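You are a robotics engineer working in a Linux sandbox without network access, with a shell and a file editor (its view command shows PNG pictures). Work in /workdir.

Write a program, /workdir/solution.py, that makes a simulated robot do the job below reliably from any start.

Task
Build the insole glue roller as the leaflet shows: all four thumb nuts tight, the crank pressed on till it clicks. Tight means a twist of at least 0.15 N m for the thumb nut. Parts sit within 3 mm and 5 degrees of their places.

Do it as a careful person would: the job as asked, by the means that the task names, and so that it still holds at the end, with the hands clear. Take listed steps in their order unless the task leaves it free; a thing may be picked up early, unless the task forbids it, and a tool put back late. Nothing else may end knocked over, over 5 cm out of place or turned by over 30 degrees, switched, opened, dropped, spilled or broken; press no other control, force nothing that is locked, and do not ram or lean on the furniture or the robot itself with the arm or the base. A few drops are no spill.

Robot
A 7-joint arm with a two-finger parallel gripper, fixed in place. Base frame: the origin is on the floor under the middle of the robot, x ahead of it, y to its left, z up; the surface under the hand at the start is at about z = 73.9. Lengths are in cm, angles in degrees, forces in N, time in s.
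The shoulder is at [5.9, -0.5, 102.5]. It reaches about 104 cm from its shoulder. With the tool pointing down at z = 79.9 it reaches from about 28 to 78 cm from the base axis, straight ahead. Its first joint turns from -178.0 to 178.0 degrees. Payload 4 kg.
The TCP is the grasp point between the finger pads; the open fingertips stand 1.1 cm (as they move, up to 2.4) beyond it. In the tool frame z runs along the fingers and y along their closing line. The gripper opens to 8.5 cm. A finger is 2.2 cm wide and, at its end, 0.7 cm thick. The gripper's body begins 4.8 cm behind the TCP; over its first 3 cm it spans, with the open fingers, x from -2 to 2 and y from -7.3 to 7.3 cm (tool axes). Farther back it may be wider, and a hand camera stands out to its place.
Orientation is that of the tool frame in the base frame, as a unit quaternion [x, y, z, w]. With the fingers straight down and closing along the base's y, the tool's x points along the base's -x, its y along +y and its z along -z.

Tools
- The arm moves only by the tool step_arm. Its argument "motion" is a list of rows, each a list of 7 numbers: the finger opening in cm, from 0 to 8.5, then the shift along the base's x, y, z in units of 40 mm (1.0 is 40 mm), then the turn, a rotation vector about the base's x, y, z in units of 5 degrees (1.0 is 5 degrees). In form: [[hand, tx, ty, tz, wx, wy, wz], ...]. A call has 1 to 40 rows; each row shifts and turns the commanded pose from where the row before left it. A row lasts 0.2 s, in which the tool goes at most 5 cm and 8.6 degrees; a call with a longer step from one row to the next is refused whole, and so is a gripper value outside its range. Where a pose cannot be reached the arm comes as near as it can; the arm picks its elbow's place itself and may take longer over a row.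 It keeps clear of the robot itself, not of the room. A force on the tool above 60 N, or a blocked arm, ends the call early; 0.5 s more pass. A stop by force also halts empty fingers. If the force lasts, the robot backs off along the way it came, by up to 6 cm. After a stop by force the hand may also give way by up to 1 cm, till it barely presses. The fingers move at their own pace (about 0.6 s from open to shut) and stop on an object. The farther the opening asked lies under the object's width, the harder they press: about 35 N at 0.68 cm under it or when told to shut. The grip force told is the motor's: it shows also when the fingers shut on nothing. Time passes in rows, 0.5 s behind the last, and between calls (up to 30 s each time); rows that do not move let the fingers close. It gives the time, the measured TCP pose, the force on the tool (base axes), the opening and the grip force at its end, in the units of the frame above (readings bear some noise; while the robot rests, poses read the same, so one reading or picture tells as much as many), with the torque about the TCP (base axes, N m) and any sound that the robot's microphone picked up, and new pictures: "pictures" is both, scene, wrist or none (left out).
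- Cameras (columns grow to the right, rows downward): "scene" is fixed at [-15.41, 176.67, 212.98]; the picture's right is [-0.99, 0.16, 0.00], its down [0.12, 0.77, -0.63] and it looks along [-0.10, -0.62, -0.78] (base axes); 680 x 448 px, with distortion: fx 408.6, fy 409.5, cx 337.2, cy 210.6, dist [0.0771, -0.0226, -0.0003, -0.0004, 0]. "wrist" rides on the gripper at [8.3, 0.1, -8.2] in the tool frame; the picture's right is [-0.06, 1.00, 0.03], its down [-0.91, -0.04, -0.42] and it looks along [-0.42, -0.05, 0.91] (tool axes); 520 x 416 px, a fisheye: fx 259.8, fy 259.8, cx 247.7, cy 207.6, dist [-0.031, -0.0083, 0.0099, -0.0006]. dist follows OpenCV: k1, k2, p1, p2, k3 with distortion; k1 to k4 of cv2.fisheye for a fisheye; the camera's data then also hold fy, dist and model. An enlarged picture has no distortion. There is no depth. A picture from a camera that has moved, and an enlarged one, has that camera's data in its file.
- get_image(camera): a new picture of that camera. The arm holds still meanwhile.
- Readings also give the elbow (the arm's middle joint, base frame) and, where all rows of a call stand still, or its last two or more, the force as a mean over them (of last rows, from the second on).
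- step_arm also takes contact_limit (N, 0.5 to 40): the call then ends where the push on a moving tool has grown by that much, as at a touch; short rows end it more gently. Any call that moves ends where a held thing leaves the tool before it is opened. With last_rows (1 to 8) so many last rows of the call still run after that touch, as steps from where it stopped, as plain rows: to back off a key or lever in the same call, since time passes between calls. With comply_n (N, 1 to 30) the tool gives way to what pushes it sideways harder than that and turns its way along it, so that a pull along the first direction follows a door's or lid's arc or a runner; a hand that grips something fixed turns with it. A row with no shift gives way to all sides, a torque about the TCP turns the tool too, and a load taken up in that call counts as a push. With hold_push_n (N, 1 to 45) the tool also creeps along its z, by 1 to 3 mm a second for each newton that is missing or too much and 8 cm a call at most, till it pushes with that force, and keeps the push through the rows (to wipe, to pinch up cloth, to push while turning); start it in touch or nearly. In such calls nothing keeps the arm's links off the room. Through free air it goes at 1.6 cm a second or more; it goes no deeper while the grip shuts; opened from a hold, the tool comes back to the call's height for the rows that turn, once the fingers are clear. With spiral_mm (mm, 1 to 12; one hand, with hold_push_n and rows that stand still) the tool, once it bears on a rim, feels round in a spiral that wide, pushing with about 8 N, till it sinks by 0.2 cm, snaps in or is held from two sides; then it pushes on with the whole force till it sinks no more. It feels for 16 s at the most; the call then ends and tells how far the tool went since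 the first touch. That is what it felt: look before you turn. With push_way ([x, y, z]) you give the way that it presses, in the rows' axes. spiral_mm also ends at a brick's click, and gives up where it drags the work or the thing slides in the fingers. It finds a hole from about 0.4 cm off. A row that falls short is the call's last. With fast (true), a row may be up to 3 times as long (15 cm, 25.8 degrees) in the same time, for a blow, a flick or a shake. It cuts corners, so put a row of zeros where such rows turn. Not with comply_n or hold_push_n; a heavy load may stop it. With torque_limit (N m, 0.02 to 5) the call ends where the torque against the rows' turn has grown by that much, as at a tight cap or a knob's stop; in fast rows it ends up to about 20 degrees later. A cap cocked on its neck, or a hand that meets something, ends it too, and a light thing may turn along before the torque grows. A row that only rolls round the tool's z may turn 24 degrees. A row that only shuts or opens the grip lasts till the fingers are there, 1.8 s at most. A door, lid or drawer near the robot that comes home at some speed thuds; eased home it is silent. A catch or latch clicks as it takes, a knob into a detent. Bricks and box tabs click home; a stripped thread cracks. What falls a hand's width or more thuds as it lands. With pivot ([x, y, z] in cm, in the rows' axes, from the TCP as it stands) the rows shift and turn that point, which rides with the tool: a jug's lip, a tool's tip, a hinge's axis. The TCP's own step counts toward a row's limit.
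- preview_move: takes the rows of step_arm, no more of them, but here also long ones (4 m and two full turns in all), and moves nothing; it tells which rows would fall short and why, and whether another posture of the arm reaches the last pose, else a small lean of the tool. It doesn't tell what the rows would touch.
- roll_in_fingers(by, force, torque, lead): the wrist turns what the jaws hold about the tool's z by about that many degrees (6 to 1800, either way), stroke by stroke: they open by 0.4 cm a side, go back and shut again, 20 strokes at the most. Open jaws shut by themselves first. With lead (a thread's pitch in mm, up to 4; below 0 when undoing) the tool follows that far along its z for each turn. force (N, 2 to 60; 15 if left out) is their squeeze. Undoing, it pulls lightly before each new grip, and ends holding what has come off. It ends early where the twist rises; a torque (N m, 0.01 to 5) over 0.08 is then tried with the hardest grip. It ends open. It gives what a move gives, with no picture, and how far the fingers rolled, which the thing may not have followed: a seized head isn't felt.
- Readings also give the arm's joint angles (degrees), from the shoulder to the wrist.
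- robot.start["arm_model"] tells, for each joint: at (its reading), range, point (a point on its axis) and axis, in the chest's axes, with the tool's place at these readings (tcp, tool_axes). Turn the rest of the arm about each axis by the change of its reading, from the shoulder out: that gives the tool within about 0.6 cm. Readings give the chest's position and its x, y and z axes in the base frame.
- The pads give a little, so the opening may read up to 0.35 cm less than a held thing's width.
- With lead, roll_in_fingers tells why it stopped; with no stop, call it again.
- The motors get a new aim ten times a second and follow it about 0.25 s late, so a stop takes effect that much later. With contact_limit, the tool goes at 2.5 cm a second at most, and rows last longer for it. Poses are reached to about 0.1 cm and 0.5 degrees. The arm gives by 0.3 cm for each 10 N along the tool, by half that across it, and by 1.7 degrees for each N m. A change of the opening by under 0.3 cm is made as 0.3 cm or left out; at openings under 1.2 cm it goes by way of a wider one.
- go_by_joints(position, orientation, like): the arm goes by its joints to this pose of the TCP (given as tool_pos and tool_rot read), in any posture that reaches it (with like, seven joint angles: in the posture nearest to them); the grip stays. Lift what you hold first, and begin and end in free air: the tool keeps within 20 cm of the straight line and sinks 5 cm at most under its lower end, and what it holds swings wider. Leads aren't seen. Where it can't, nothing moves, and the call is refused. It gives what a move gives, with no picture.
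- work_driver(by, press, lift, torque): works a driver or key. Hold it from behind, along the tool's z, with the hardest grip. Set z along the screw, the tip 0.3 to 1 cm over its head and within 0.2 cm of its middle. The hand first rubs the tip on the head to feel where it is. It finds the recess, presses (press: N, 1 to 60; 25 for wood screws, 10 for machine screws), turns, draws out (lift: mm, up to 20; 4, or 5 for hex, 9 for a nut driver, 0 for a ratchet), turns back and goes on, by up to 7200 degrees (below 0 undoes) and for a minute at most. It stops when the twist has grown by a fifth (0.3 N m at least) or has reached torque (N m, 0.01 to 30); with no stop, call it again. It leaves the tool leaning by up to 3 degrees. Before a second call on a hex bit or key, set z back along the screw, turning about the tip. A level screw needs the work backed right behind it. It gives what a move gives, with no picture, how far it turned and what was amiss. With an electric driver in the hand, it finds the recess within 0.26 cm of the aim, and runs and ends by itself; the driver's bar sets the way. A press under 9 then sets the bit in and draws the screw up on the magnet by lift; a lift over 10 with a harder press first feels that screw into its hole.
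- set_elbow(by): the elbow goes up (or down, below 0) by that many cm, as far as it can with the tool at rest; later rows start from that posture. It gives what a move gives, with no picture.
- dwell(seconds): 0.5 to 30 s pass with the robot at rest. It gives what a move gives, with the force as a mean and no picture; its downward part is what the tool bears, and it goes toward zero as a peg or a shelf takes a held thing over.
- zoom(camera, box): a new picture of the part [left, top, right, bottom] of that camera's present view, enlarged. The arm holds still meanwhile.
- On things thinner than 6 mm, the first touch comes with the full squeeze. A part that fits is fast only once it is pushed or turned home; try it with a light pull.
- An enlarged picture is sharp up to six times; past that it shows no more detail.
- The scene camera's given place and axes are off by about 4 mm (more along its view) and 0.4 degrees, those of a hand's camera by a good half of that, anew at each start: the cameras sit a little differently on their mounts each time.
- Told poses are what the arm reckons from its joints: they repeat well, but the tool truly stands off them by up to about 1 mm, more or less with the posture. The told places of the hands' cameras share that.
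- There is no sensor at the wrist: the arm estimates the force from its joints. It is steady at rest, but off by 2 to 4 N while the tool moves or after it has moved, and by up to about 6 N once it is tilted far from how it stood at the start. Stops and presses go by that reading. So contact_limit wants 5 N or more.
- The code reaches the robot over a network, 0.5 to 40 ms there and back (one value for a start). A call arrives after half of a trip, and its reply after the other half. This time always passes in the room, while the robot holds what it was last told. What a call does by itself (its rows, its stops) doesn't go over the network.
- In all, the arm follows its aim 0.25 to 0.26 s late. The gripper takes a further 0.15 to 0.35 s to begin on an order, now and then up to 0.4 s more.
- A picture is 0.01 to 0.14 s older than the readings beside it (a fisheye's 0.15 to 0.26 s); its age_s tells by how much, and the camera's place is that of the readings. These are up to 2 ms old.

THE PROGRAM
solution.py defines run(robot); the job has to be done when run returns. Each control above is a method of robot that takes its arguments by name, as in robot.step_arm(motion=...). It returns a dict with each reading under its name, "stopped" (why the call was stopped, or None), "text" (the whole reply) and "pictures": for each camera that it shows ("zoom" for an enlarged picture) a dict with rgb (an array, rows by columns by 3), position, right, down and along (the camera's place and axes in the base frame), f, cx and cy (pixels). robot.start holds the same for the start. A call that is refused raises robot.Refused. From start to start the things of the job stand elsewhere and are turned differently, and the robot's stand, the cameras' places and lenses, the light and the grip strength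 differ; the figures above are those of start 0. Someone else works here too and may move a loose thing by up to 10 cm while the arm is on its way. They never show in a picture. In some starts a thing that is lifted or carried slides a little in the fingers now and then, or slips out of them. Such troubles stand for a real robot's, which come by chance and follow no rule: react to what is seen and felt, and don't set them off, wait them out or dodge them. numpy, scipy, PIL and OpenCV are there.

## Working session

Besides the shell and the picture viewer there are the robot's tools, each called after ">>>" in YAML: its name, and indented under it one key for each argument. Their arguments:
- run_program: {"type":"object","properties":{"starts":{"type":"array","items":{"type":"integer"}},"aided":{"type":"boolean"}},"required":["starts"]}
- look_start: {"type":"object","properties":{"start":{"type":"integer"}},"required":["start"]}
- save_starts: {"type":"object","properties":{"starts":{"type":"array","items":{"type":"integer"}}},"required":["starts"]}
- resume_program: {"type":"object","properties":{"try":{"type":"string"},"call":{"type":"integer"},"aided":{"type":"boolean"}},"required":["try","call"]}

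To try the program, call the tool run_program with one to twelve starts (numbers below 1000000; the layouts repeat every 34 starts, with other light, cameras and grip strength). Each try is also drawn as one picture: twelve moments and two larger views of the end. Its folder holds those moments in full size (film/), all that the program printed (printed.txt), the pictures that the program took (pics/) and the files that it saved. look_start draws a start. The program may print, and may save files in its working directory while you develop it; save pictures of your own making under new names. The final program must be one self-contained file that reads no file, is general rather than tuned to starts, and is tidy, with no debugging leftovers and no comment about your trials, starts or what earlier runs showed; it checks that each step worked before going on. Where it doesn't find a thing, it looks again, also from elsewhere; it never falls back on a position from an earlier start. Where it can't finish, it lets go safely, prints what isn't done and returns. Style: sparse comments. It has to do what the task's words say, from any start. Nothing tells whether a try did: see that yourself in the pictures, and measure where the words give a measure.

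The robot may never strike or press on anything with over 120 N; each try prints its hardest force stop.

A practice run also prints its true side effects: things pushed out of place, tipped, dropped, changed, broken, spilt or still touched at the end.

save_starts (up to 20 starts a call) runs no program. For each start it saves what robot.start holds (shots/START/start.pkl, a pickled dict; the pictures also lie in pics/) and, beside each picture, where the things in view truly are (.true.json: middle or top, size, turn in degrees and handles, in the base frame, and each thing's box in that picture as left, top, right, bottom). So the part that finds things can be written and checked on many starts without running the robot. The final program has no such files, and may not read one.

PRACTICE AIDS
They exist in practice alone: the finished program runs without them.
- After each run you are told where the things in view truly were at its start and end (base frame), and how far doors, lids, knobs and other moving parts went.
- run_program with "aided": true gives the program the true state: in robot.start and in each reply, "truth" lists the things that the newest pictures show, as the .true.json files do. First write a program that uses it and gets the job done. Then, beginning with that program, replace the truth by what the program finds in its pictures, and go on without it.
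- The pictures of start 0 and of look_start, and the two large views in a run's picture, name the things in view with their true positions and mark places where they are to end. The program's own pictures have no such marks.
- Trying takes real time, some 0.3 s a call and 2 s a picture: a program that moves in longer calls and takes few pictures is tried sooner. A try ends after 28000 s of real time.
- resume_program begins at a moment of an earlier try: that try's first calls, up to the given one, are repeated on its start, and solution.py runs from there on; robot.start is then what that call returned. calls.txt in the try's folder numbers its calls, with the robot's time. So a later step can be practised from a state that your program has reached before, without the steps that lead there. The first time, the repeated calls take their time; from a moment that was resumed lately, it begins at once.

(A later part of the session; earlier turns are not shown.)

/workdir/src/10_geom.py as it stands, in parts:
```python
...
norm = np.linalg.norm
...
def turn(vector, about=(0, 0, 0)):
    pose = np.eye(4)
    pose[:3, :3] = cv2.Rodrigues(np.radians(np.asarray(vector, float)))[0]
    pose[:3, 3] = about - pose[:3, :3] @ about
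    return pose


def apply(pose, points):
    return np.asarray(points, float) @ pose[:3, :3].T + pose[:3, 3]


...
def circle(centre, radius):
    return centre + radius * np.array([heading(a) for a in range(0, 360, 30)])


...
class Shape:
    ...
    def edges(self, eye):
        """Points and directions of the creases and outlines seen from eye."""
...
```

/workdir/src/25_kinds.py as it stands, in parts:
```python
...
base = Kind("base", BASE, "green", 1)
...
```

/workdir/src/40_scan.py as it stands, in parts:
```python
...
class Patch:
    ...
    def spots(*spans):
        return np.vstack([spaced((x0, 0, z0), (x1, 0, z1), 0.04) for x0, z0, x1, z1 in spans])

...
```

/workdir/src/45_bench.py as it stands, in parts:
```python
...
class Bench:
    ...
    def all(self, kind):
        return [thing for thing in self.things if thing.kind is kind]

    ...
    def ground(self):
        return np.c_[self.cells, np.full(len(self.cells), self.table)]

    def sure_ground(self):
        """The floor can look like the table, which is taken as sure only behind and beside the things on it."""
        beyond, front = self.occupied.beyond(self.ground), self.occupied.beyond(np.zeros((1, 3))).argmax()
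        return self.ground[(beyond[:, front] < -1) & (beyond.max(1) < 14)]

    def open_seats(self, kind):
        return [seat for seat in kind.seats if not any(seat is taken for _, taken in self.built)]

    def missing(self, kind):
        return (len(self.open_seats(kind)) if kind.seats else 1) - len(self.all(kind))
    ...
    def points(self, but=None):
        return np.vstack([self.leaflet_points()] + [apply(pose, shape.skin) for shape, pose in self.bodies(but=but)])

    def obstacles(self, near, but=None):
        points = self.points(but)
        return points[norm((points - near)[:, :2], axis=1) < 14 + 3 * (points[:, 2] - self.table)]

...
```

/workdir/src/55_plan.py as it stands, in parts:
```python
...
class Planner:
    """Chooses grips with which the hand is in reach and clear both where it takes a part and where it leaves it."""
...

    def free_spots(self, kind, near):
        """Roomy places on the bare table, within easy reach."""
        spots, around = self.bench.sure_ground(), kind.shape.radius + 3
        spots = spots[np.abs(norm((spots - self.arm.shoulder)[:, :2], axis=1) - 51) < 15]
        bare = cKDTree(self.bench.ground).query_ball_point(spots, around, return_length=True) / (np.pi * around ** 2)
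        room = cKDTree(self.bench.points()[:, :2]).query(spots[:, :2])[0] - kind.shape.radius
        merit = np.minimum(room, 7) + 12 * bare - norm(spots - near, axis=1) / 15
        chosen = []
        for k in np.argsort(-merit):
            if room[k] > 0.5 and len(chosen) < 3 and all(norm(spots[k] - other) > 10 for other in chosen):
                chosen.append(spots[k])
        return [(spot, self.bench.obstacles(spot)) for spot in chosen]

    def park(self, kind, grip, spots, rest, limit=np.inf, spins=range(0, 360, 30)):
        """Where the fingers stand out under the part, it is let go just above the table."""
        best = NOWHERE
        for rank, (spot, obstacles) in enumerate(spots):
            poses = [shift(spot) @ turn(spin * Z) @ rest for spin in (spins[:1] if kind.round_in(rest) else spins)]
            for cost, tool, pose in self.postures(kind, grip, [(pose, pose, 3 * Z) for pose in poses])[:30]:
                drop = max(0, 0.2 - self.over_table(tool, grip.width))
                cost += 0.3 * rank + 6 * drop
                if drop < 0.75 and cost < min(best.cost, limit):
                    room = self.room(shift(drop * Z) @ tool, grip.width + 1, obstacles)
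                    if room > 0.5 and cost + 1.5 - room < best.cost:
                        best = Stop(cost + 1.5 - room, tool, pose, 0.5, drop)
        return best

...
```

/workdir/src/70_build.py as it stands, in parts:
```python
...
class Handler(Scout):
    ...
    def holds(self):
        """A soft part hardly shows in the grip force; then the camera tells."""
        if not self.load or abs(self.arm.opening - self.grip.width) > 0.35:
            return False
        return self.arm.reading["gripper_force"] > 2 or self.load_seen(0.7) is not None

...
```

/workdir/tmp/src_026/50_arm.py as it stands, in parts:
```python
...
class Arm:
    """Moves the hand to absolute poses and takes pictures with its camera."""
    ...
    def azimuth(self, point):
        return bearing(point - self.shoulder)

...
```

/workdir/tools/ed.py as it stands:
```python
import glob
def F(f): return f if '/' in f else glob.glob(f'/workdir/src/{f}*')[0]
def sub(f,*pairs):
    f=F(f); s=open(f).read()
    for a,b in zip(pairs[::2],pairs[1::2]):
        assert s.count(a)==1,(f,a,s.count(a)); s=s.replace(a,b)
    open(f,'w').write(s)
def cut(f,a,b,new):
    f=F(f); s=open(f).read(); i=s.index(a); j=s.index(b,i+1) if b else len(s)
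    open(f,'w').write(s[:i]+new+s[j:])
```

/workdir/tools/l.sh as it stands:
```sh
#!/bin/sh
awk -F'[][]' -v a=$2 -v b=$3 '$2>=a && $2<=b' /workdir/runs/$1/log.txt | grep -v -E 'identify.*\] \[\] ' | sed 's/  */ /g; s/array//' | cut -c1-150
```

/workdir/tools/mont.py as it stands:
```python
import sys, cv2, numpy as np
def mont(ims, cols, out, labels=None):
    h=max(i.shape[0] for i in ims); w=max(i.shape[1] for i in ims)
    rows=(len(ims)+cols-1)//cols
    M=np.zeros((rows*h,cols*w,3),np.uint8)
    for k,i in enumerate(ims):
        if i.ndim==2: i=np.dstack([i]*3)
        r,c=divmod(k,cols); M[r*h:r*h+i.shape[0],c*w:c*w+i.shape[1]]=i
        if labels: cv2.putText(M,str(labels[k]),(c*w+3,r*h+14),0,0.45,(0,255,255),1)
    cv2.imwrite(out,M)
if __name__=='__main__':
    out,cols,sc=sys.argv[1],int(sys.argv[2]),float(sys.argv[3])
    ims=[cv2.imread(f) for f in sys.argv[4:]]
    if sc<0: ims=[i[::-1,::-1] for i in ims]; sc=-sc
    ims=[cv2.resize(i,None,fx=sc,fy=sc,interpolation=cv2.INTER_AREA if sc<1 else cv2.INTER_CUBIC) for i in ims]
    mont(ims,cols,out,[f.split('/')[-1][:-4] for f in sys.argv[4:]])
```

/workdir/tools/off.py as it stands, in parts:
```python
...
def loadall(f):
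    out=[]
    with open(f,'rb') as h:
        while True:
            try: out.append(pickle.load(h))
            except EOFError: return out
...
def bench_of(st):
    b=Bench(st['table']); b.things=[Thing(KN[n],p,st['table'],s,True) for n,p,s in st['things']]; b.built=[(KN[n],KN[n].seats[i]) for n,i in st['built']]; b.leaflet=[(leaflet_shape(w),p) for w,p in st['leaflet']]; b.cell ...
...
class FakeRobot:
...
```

```bash
cd /workdir && cat > tmp/t27.py <<'E'
exec(open('/workdir/tools/off.py').read())
import matplotlib; matplotlib.use('agg')
E
grep -h -A1 -E " w 0\.(18|26|27) " runs/02[1-7]_*/log.txt | grep inhand | awk '{print $(NF-1)}' | sort | uniq -c | tr '\n' ';'; echo
cat > tmp/t27.py <<'E'
exec(open('/workdir/tools/off.py').read())
ims=[]
for r,i in (('027_start1247',4),('027_start2116',2),('027_start2698',4),('027_start2591',1),('024_start694',4),('027_start2628',4),('027_start2450',1),('027_start2415',4)):
    s=int(r.split('start')[1]); b=bench_of(loadall(f'/workdir/runs/{r}/state.pkl')[i]); pl=Planner(Arm(FakeRobot(s%34)),b)
    k=feed_plate if i==4 else bottom_bearing; th=b.all(k)[0]; b.things.remove(th)
    R=turn((90-pl.arm.azimuth(b.base.centre))*Z); px=lambda P:np.rint(apply(R,P)[...,:2]*(3.2,-3.2)+(160,330)).astype(int)
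    im=np.full((300,370,3),255,np.uint8)
    for u in px(b.ground): cv2.circle(im,tuple(u),2,(220,220,220),-1)
    for u in px(b.points()[::3]): cv2.circle(im,tuple(u),1,(0,0,0),-1)
    for j,(sp,_) in enumerate(pl.free_spots(k,b.base.centre)): cv2.circle(im,tuple(px(sp)),int(3.2*k.shape.radius),(0,0,255),3-j)
    ims.append(im)
cv2.imwrite('/workdir/tmp/a.png',np.vstack([np.hstack(ims[:4]),np.hstack(ims[4:])]))
E
python tmp/t27.py
```

```text
      3 0.18;      2 0.19;     11 0.2;      3 0.21;      2 0.22;      1 0.27;
```

View /workdir/tmp/a.png

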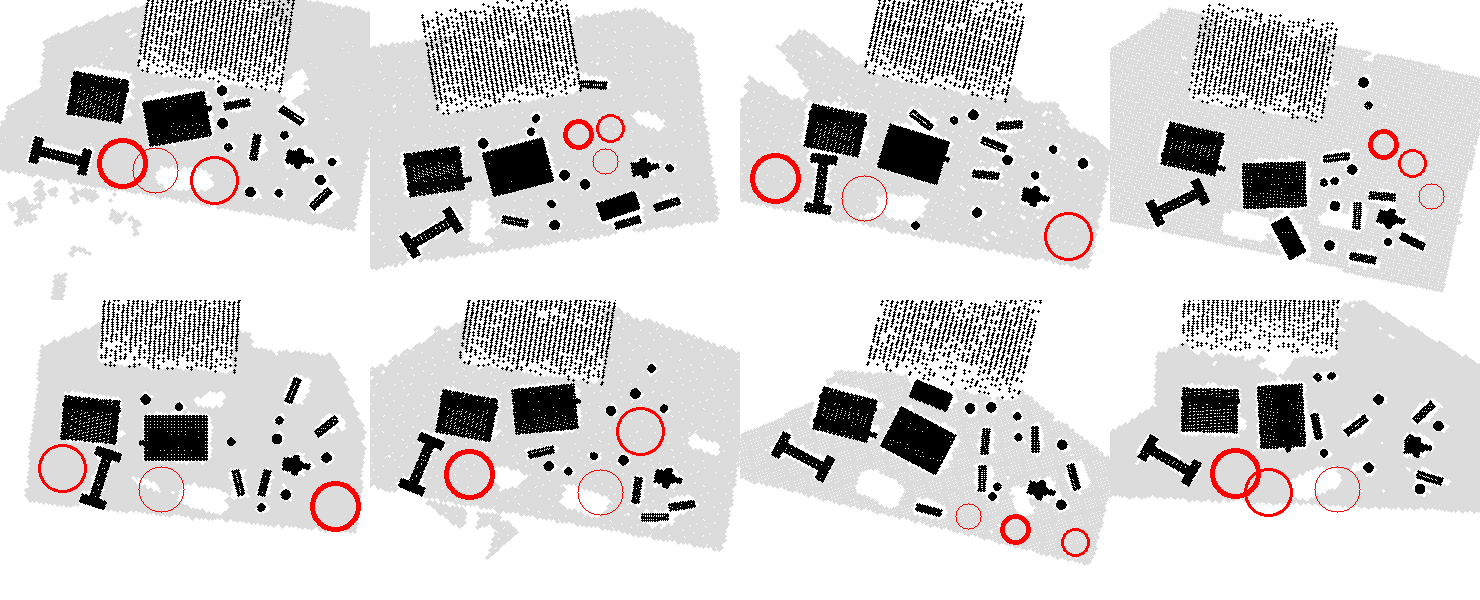

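```bash
cd /workdir && PYTHONPATH=tools python - <<'E'
from ed import *
cut('45','    def sure_ground','    def open_seats','''    def sure_ground(self):
        """Bare spots, and how well they keep off the edges. The floor can look like the table, which is taken as
        sure only behind and beside the things on it."""
        beyond, front = self.occupied.beyond(self.ground), self.occupied.beyond(np.zeros((1, 3))).argmax()
        depth, outside = -beyond[:, front], np.maximum(beyond.max(1), 0)
        sure = (depth > 1) & (outside < 14)
        return self.ground[sure], np.minimum(depth - outside / 2, 12)[sure]

''')
cut('55','    def free_spots','    def park','''    def free_spots(self, kind, near):
        """Roomy places on the bare table, within easy reach."""
        (spots, inset), around = self.bench.sure_ground(), kind.shape.radius + 3
        handy = np.abs(norm((spots - self.arm.shoulder)[:, :2], axis=1) - 51) < 15
        bare = cKDTree(self.bench.ground).query_ball_point(spots, around, return_length=True) / (np.pi * around ** 2)
        room = cKDTree(self.bench.points()[:, :2]).query(spots[:, :2])[0] - kind.shape.radius
        merit = np.minimum(room, 7) + 6 * bare + 0.7 * inset - norm(spots - near, axis=1) / 15
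        chosen = []
        for k in np.argsort(-merit):
            if handy[k] and room[k] > 0.5 and len(chosen) < 4 and all(norm(spots[k] - spot) > 10 for spot in chosen):
                chosen.append(spots[k])
        return [(spot, self.bench.obstacles(spot)) for spot in chosen]

''')
sub('55','cost += 0.3 * rank + 6 * drop','cost += 0.5 * rank + 6 * drop')
sub('70','''        if not self.load or abs(self.arm.opening - self.grip.width) > 0.35:''','''        if not self.load or not -min(0.35, 0.6 * self.grip.width) < self.arm.opening - self.grip.width < 0.35:''')
E
python tmp/t27.py; sh tools/l.sh 027_start2556 56 90; sh tools/l.sh 027_start2628 270 302;  sh tools/l.sh 027_start2116 385 425
```

```text
[56] inhand [ 0. -0.09 0.02] [-0.06 -0.66 0.23] [0.24 0.19] 5.85 20.6
[58] inhand [ 1.46 -0.02 0.51] [-0.37 -9.89 0.2 ] [0.31 0.31] 5.85 20.3
[61] left -0.16 want 0 entry 0.23 [ 1.2 0. -1.2]
[66] seen [ 0. -0.02 -0.2 -0.15] [0.46 0.41]
[66] TROUBLE the glue trough does not sit on its seat
[72] identify [36.88 7.87] [('feed plate', 0.86)] dropped 3.12
[85] examined glue trough [47.13 34.68 81.64] 4 [48.49 31.97 80.25] 56.78 0.78
[85] glue trough RELAY cost 1.5 0.61 2.43 w 5.8 tilt 11.78 45.0 drop 0.09
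[272] inhand [-0.25 0.05 0.38] [-0. 3.17 0.01] [1.02 0.96] 1.8 11.6
[275] left 3.12 want 0 entry 4.78 [1.8 0.1 2.7]
[278] inhand [-0.16 0.03 0.29] [-0.16 0.94 0. ] [1.03 0.98] 1.8 11.2
[281] left 4.64 want 0 entry 4.78 [ 2.2 -1.2 0.7]
[284] inhand [-0.25 0.03 0.33] [ 0.13 -8.2 -0.02] [1.02 0.96] 1.8 15.0
[284] SLID [ 0.02 -0. 0.08] -8.2
[287] left 4.8 want 0 entry 4.78 [0.4 0.3 3.2]
[290] inhand [-0.15 0.03 0.04] [ 0.03 -2.99 0. ] [1.01 0.95] 1.8 15.3
[293] left 4.79 want 0 entry 4.78 [ 0.7 -1.5 2.6]
[296] inhand [-0.14 0.03 0.09] [ 0.02 -3.02 0. ] [0.99 0.93] 1.8 14.6
[300] left 2.93 want 0 entry 4.78 [ 1.6 -1.3 2.4]
[301] TROUBLE the buffer sleeve does not go onto its seat
[386] seen [-0.01 0.04 -0.03 0.03] [1.01 0.96]
[386] SNAP 845.3
[386] middle bearing direct cost 0.0 0.58 0.78 w 1.78 tilt 0.0 0.0 drop 0
[395] inhand [ 0.03 0.01 -0.04] [ 0.04 -0.04 -0.07] [1.02 0.96] 1.79 31.0
[397] inhand [ 0.05 -0.02 -0.08] [ 0.25 0.03 -0.11] [1.03 0.97] 1.79 30.8
[400] left -0.07 want 0 entry 10.83 [-3.8 3.4 5.2]
[405] seen [-0.01 0.01 -0.11 -0.14] [1.03 0.98]
[405] SNAP 887.5
[405] SHOVE [ 45.7 -64.8 75.85]
[416] identify [ 47.01 -62.42] [('middle bearing', 0.99)] 0.47
```

View /workdir/tmp/a.png

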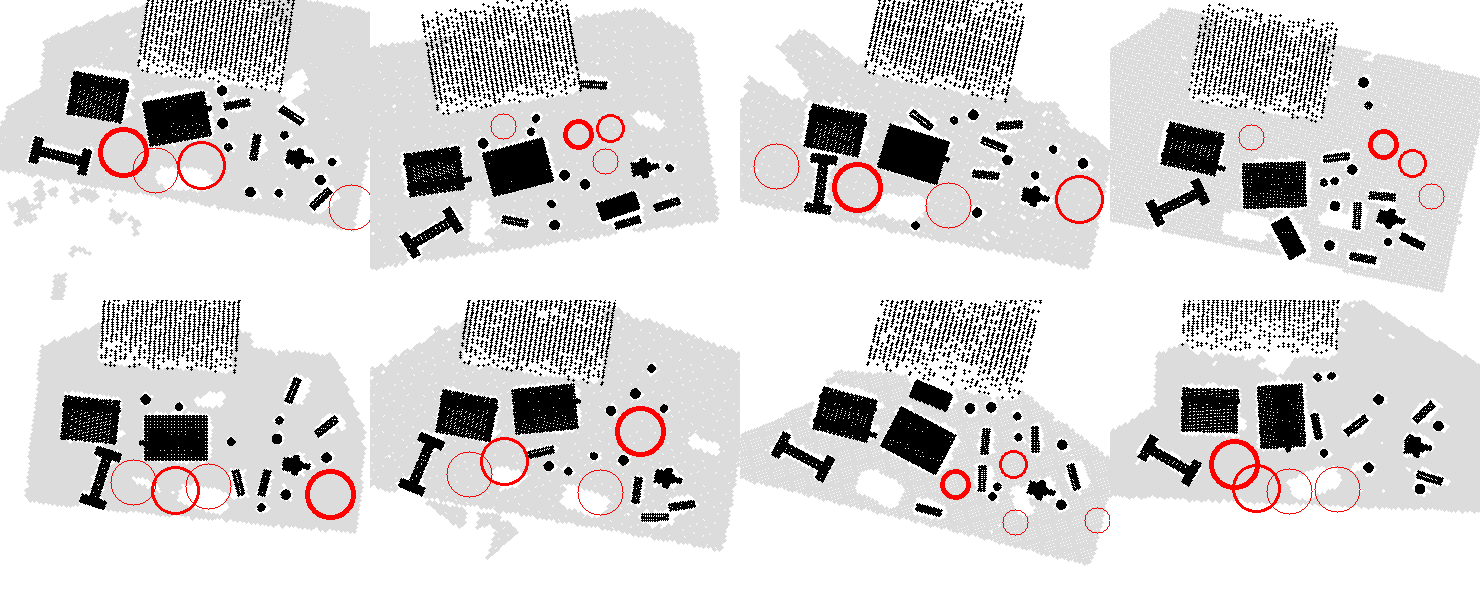

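```bash
cd /workdir && wc -l src/* && cat tools/final.sh && cat tools/b.sh && cat tmp/exp.py
```

```text
   243 src/10_geom.py
    77 src/20_parts.py
   156 src/25_kinds.py
   233 src/30_vision.py
   221 src/40_scan.py
   148 src/45_bench.py
   237 src/50_arm.py
   184 src/55_plan.py
   195 src/60_eyes.py
   128 src/70_build.py
   202 src/80_main.py
  2024 total
#!/bin/sh
cd /workdir; cat src/*.py | grep -v -E '^\s*log\(' > solution.py; python solution.py; awk 'length>120{print FILENAME": "FNR" too long"}' solution.py; grep -n -E '\blog\(|d6\(' solution.py | grep -v 'np.log'
#!/bin/sh
cd /workdir; cat src/*.py tools/devwrap.py ${1:-tmp/exp.py} > solution.py; cd tmp && python ../solution.py; rm -f log.txt
class _Done(Exception): pass
_roll=Arm.roll; _tighten=Builder.tighten
def _r(self,by,torque): _roll(self,40,torque); raise _Done
def _tg(self,seat):
    try: _tighten(self,seat)
    except _Done: self.let_go(0.2)
Arm.roll=_r; Builder.tighten=_tg
```

```bash
cd /workdir && cat src/70_build.py
```

```text
# ---------------------------------------------------------------- handling parts

class Handler(Scout):
    """Takes parts, carries them and puts them down."""

    def take(self, plan):
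        """Returns False where the plan has to be made anew because something has been moved."""
        arm, bench, thing, grip = self.arm, self.bench, plan.pick.target, plan.grip
        kind, hold, back = thing.kind, inv(thing.pose) @ plan.pick.tool, shift(thing.draw)
        arm.grip = OPEN
        self.travel(back @ plan.pick.tool)
        if self.observe():
            return False
        height = OVER_POSTS if bench.on_base(thing.centre) else OVER_PARTS
        arm.move(self.raised(back @ plan.pick.tool, height), 2, rest=2)
        if not self.relocate(thing):
            bench.things.remove(thing)
        tool = thing.pose @ hold
        if thing not in bench.things or norm((tool - plan.pick.tool)[:3] * (4, 4, 4, 1)) > 0.5:
            return False
        thing.checked = False
        arm.grip = min(OPEN, grip.width + 2 * plan.pick.gap)
        above = poised(back @ tool)
        arm.move(self.raised(above, height), rest=2)
        if arm.lower(back @ tool, above) or (thing.hung and arm.feel(line(arm.aim, tool, 0.3))):
            raise Trouble(f"the hand met something on its way to the {kind.name}")
        arm.grasp(grip.width - kind.squeeze)
        bench.things.remove(thing)
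        bench.things += [Thing(stand, pose, bench.table) for _, pose in thing.bodies[1:] if not bench.all(stand)]
        self.load, self.grip, self.origin = kind, grip, tool @ inv(grip.pose)
        self.check_hold()
        self.seen = self.load_seen()
        if thing.hung and arm.feel(line(arm.aim, back @ tool, 0.3), 15):
            raise Trouble(f"the {kind.name} does not come off its peg")
        return True

    def holds(self):
        """A soft part hardly shows in the grip force; then the camera tells."""
        if not self.load or not -min(0.35, 0.6 * self.grip.width) < self.arm.opening - self.grip.width < 0.35:
            return False
        return self.arm.reading["gripper_force"] > 2 or self.load_seen(0.7) is not None

    def check_hold(self):
        if not self.holds():
            raise Trouble(f"the {self.load.name} is not in the fingers")

    def load_seen(self, least=0.45):
        """Where the camera sees the load in the tool's frame, or None."""
        arm, shape = self.arm, self.load.shape
        pose, axes = arm.pose @ inv(self.grip.pose), arm.pose[:3, :3]
        picture = arm.zoom(apply(pose, shape.hull), 25)
        slid = picture.search(shape, pose, lattice(0.12, 1.5 * axes[:, 0], 1.5 * axes[:, 2]),
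                              np.outer(np.arange(-30, 31, 3), axes[:, 1]), 0.15)[1]
        slack = (0.5, 0.1, 0.5, 0 if self.load.rolls else 1, 10, 0.3)
        poses = [fit([picture], shape, start, slack, axes) for start in (pose, slid)]
        scores = [picture.support(shape, found) + 0.06 * (found is poses[0]) for found in poses]
        seen = poses[np.argmax(scores)]
        log('  inhand', apply(inv(arm.pose) @ seen, shape.centre) - apply(inv(arm.pose) @ pose, shape.centre), turn_between(pose, seen) @ axes, np.array(scores), arm.opening, arm.reading['gripper_force'])
        return inv(arm.pose) @ seen if max(scores) > least else None

    def look_at_load(self):
        """Corrects the grip by how far the part has slid since it was last seen. Slides go mostly downward,
        and the camera judges depth poorly."""
        self.check_hold()
        shape, then, now = self.load.shape, self.seen, self.load_seen()
        if then is None or now is None:
            self.seen = then if now is None else now
            return
        centre = apply(then, shape.centre)
        tip = min((turn_between(pose, now)[1] for pose in (then, inv(self.grip.pose))), key=abs)
        tip *= abs(tip) > 1 + 6 / shape.radius
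        tipped = turn(tip * Y, (fingertip(self.grip.width) - 0.6) * Z)
        up, ray = self.arm.pose[2, :3], unit(centre - self.arm.mount[:3, 3])
        likely = 0.08 ** 2 * np.diag(X + Z) + 0.5 ** 2 * np.outer(up, up)
        noise = 0.04 ** 2 * np.eye(3) + (0.8 / shape.radius) ** 2 * np.outer(ray, ray)
        slide = likely @ np.linalg.solve(likely + noise, apply(now, shape.centre) - apply(tipped, centre))
        if norm(slide) > 0.1 or tip:
            log('  SLID', slide, tip)
            self.seen = now
            self.grip = self.grip._replace(pose=self.grip.pose @ inv(shift(slide) @ tipped))

    def let_go(self, gap):
        arm = self.arm
        arm.set_grip(max(arm.opening, self.grip.width if self.load else 0) + 2 * gap, 5)
        self.load = None
        arm.move(shift(1.5 * Z) @ arm.aim, 0.6)
        arm.move(self.raised(arm.aim), 2)

    def set_down(self, stop, sure=True):
        arm, kind = self.arm, self.load
        pose = stop.tool @ inv(self.grip.pose)
        self.travel(shift(3 * Z) @ stop.tool, 3)
        self.look_at_load()
        arm.move(self.raised(shift(2 * Z) @ pose @ self.grip.pose, 2), 1)
        arm.lower(pose @ self.grip.pose, beyond=-stop.drop or 0.3, limit=6)
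        self.check_hold()
        self.let_go(stop.gap)
        self.bench.add(Thing(kind, stop.target, self.bench.table, checked=sure and not stop.drop))

    def shove(self, thing):
        arm, stroke = self.arm, self.planner.shove(thing)
        self.bench.things.remove(thing)
        if not stroke:
            raise Stuck(f"the {thing.kind.name} cannot be got at")
        arm.grip = RAKE
        self.travel(stroke[0])
        if not arm.lower(stroke[0]):
            arm.feel(line(arm.aim, stroke[1], 0.4), 10)
        self.let_go(0)

    def resting_places(self, kind):
        """A free spot on the table for each face of the load, and at last the place from which it came."""
        for rest in () if kind.rolls else kind.rests:
            yield self.planner.park(kind, self.grip, self.planner.free_spots(kind, self.arm.aim[:3, 3]), rest)
        yield Stop(0, self.origin @ self.grip.pose, self.origin, 0.4, 0)

    def free_hand(self):
        """After trouble: puts down what the fingers still hold, or else opens them, and lifts the hand."""
        for stop in self.resting_places(self.load) if self.holds() else ():
            if stop is not NOWHERE:
                with suppress(Trouble):
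                    self.set_down(stop, sure=False)
                if not self.holds():
                    break
        with suppress(Trouble):
            self.let_go(0.4)
```

```bash
cd /workdir && cat src/80_main.py
```

```text
# ---------------------------------------------------------------- building

class Builder(Handler):
    """Puts the parts onto the base."""

    def __init__(self, robot):
        super().__init__(robot)
        self.given_up = Counter()

    def aim_at_seat(self, stop):
        """Looks at the load above its seat, and returns where the hand has to go."""
        back = shift(self.load.draw * self.bench.base.pose[:3, 0])
        self.travel(back @ stop.tool)
        self.look_at_load()
        obstacles = self.bench.obstacles(self.bench.base.centre)
        fresh = self.planner.seat(self.load, self.grip, obstacles, like=stop)
        if fresh is NOWHERE:
            raise Trouble(f"the {self.load.name} has slid too far in the fingers")
        self.arm.move(self.raised(back @ fresh.tool), 1)
        return fresh

    def lower_into(self, stop, least=0.0):
        """Threads the load onto its seat and lowers it as far as the hand can go."""
        arm, kind = self.arm, self.load
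        entry = kind.way_in(stop.target)
        for nudge in 0 * X, 0 * X, X, -X, Y, -Y:
            stop = self.aim_at_seat(stop)
            tool, depth = shift(0.13 * unit((stop.tool[:3, :3] @ nudge) * (X + Y))) @ stop.tool, max(stop.drop, least)
            heights = [entry + 0.4, max(entry - 0.5, depth), depth + 0.5, depth or -0.25]
            path = [arm.aim]
            for height, pace in zip(heights, (0.5, 0.16, 0.5, 0.16)):
                if tool[2, 3] + height < path[-1][2, 3]:
                    path += line(path[-1], shift(height * Z) @ tool, pace)
            arm.feel(path)
            left = arm.pose[2, 3] - tool[2, 3]
            log('  left', left, 'want', depth, 'entry', entry, arm.force)
            self.check_hold()
            if left < depth + 0.4 or (kind.slides and left < min(entry - 0.8, 1.6)):
                return stop
            arm.move(self.raised(arm.aim), 1)
        raise Trouble(f"the {kind.name} does not go onto its seat")

    def off_seat(self, kind, seat):
        """How far short of its seat a part is seen, or None if it is not there."""
        pose, others = self.bench.base.pose @ seat, self.bench.bodies(self.bench.base.centre, 3)
        way, axes = X if kind.draw else Z, pose[:3, :3]
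        picture = self.arm.zoom(apply(pose, kind.shape.hull), 25)
        near = picture.search(kind.shape, pose, np.outer(np.arange(0, 3.1, 0.1), axes @ way), [0 * Z], 0.15, others)[1]
        poses = [fit([picture], kind.shape, start, (*(0.02 + 0.3 * way), 0, 0, 0.3), axes, others=others)
                 for start in (pose, near)]
        scores = [picture.support(kind.shape, found, others, 0.15) + 0.05 * (found is poses[0]) for found in poses]
        log('  seen', d6(pose, poses[np.argmax(scores)])[[0, 1, 2, 5]], np.array(scores))
        return (inv(pose) @ poses[np.argmax(scores)])[:3, 3] @ way if max(scores) > 0.66 else None

    def put_on(self, stop):
        stop = self.lower_into(stop, NUT_FREE * (self.load is nut))
        self.let_go(stop.gap)

    def mount(self, stop):
        """Brings the load onto its seat and sees that it sits there."""
        kind = self.load
        if kind is crank:
            self.press_on(stop)
        else:
            self.put_on(stop)
        self.arm.set_grip(OPEN, 4)
        off = self.off_seat(kind, stop.target)
        if off is None or off > 0.45 + NUT_FREE * (kind is nut):
            if off or kind.slides:
                short = shift((off or kind.way_in(stop.target) / 2) * (X if kind.draw else Z))
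                self.bench.add(Thing(kind, self.bench.base.pose @ short @ stop.target, self.bench.table, SURE))
            raise Trouble(f"the {kind.name} does not sit on its seat")

    def tighten(self, seat):
        """Takes a nut that sits on its post along the post's axis and runs it down tight."""
        arm, reach = self.arm, fingertip(2.4) - 0.45
        middle = apply(self.bench.base.pose @ seat, (NUT_FREE + 0.9 + reach) * Z)
        tool = arm.leaned(hand_pose(middle, lean_and_yaw(arm.aim)[1]), reach)
        arm.grip = 3.4
        self.travel(tool)
        off = self.off_seat(nut, seat)
        if off is None or arm.lower(shift(min(0, off - NUT_FREE) * Z) @ tool):
            raise Trouble("a thumb nut cannot be taken on its post")
        torque = 2 * TIGHT
        for _ in range(9):
            tight, off = arm.roll(1800, torque), self.off_seat(nut, seat)
            if off is None:
                raise Trouble("the thumb nut is not on its post")
            if tight and off < 0.3:
                return self.let_go(0.2)
            if tight:
                arm.roll(-270, torque)
            elif off < 0.05:
                torque = max(0.85 * torque, 1.3 * TIGHT)
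        raise Trouble("a thumb nut does not get tight")

    def press_on(self, stop):
        """Slips the crank onto the shaft and pushes, step by step, till it clicks."""
        arm, axis = self.arm, self.bench.base.pose[:3, 0]
        back = shift(crank.draw * axis)
        for nudge in 0 * Z, Z, -Z, np.cross(Z, axis), np.cross(axis, Z):
            stop = self.aim_at_seat(stop)
            tool, arm.heard = shift(0.13 * nudge) @ stop.tool, ""
            if not arm.lower(back @ tool):
                arm.feel(line(arm.aim, tool, 0.16))
                self.check_hold()
                log('  in', d6(tool, arm.pose), arm.force)
                if (arm.pose - tool)[:3, 3] @ axis < 1.1 and self.push_till_click(-axis):
                    break
                arm.move(back @ tool, 0.3)
            self.check_hold()
        else:
            raise Trouble("the crank does not click onto the shaft")
        arm.move(shift(ROLLER_PLAY * axis) @ arm.pose, 0.2, rest=2)
        arm.set_grip(self.grip.width + 0.8, 5)
        self.load = None
        arm.move(back @ tool, 0.5)
        arm.move(self.raised(arm.aim), 1.5, rest=2)

    def push_till_click(self, way):
        arm = self.arm
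        for step in [0.15] * 6 + [0.3] * 13:
            log('  push', arm.force @ way, (arm.aim - arm.pose)[:3, 3] @ way, arm.pose[:3, 3] @ way, arm.heard)
            if arm.clicked:
                return True
            if arm.force @ way < -50 or arm.follow([shift(step * way) @ arm.aim] * 2):
                break
        return False

    def bring(self, kind):
        """Does the next thing that it takes to get a part of this kind onto a seat. Returns the seat once it is on."""
        bench = self.bench
        if bench.missing(kind) > self.given_up[kind] or not bench.all(kind):
            self.search(kind)
            self.given_up[kind] = bench.missing(kind)
        things = [thing for thing in bench.all(kind) if bench.on_base(thing.centre)] or bench.all(kind)
        if not things:
            raise Stuck(f"no {kind.name} is to be seen")
        for thing in things:
            seat = bench.seat_under(thing)
            if not thing.checked:
                bench.things.remove(thing)
                if not self.examine(kind, thing.centre) and thing.score > 0.75:
                    bench.add(replace(thing, checked=True))
                return None
            if seat is not None and (kind is not crank or self.arm.clicked):
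                bench.things.remove(thing)
                return seat
        plan = self.planner.next_move(things) or self.planner.make_room(things[0])
        if not plan:
            log('SHOVE', things[0].centre)
            return self.shove(things[0])
        direct = any(plan.place.target is seat for seat in kind.seats)
        log(kind.name, 'direct' if direct else 'RELAY', 'cost', plan.grip.cost, plan.pick.cost, plan.place.cost, 'w', plan.grip.width, 'tilt', angle(plan.pick.tool[:3, 2], -Z), angle(plan.place.tool[:3, 2], -Z), 'drop', plan.place.drop)
        with self.planner.trying(plan.pick.tool):
            if not self.take(plan):
                return None
        if not direct:
            self.planner.failed.append(plan.place.tool)
            return self.set_down(plan.place)
        self.mount(plan.place)
        return plan.place.target

    def build_in(self, kind):
        stuck = 0
        for _ in range(30):
            try:
                seat = self.bring(kind)
                if seat is not None:
                    if kind is nut:
                        self.tighten(seat)
                    return self.bench.built.append((kind, seat))
            except Trouble as trouble:
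                log('TROUBLE', trouble)
                stuck += isinstance(trouble, Stuck)
                if stuck > 2:
                    raise
                self.free_hand()
        raise Trouble(f"the {kind.name} does not go on")

    def build(self):
        self.find_base()
        self.take_stock()
        log('missing', [k.name for k in KINDS if self.bench.missing(k)])
        for kind in ORDER:
            self.arm.heard = ""
            while self.bench.open_seats(kind):
                self.build_in(kind)


def run(robot):
    builder = Builder(robot)
    try:
        builder.build()
        print("The glue roller is built: all four thumb nuts are tight and the crank has clicked on.")
    except (Trouble, robot.Refused) as trouble:
        with suppress(Trouble, robot.Refused):
            builder.free_hand()
        left = ", ".join(f"{len(builder.bench.open_seats(k))} x {k.name}" for k in ORDER if builder.bench.open_seats(k))
        print(f"Stopped, because {trouble}. Not built in: {left}.")
    with suppress(Trouble, robot.Refused):
        builder.arm.move(builder.raised(builder.arm.aim, OVER_POSTS + 10))
```

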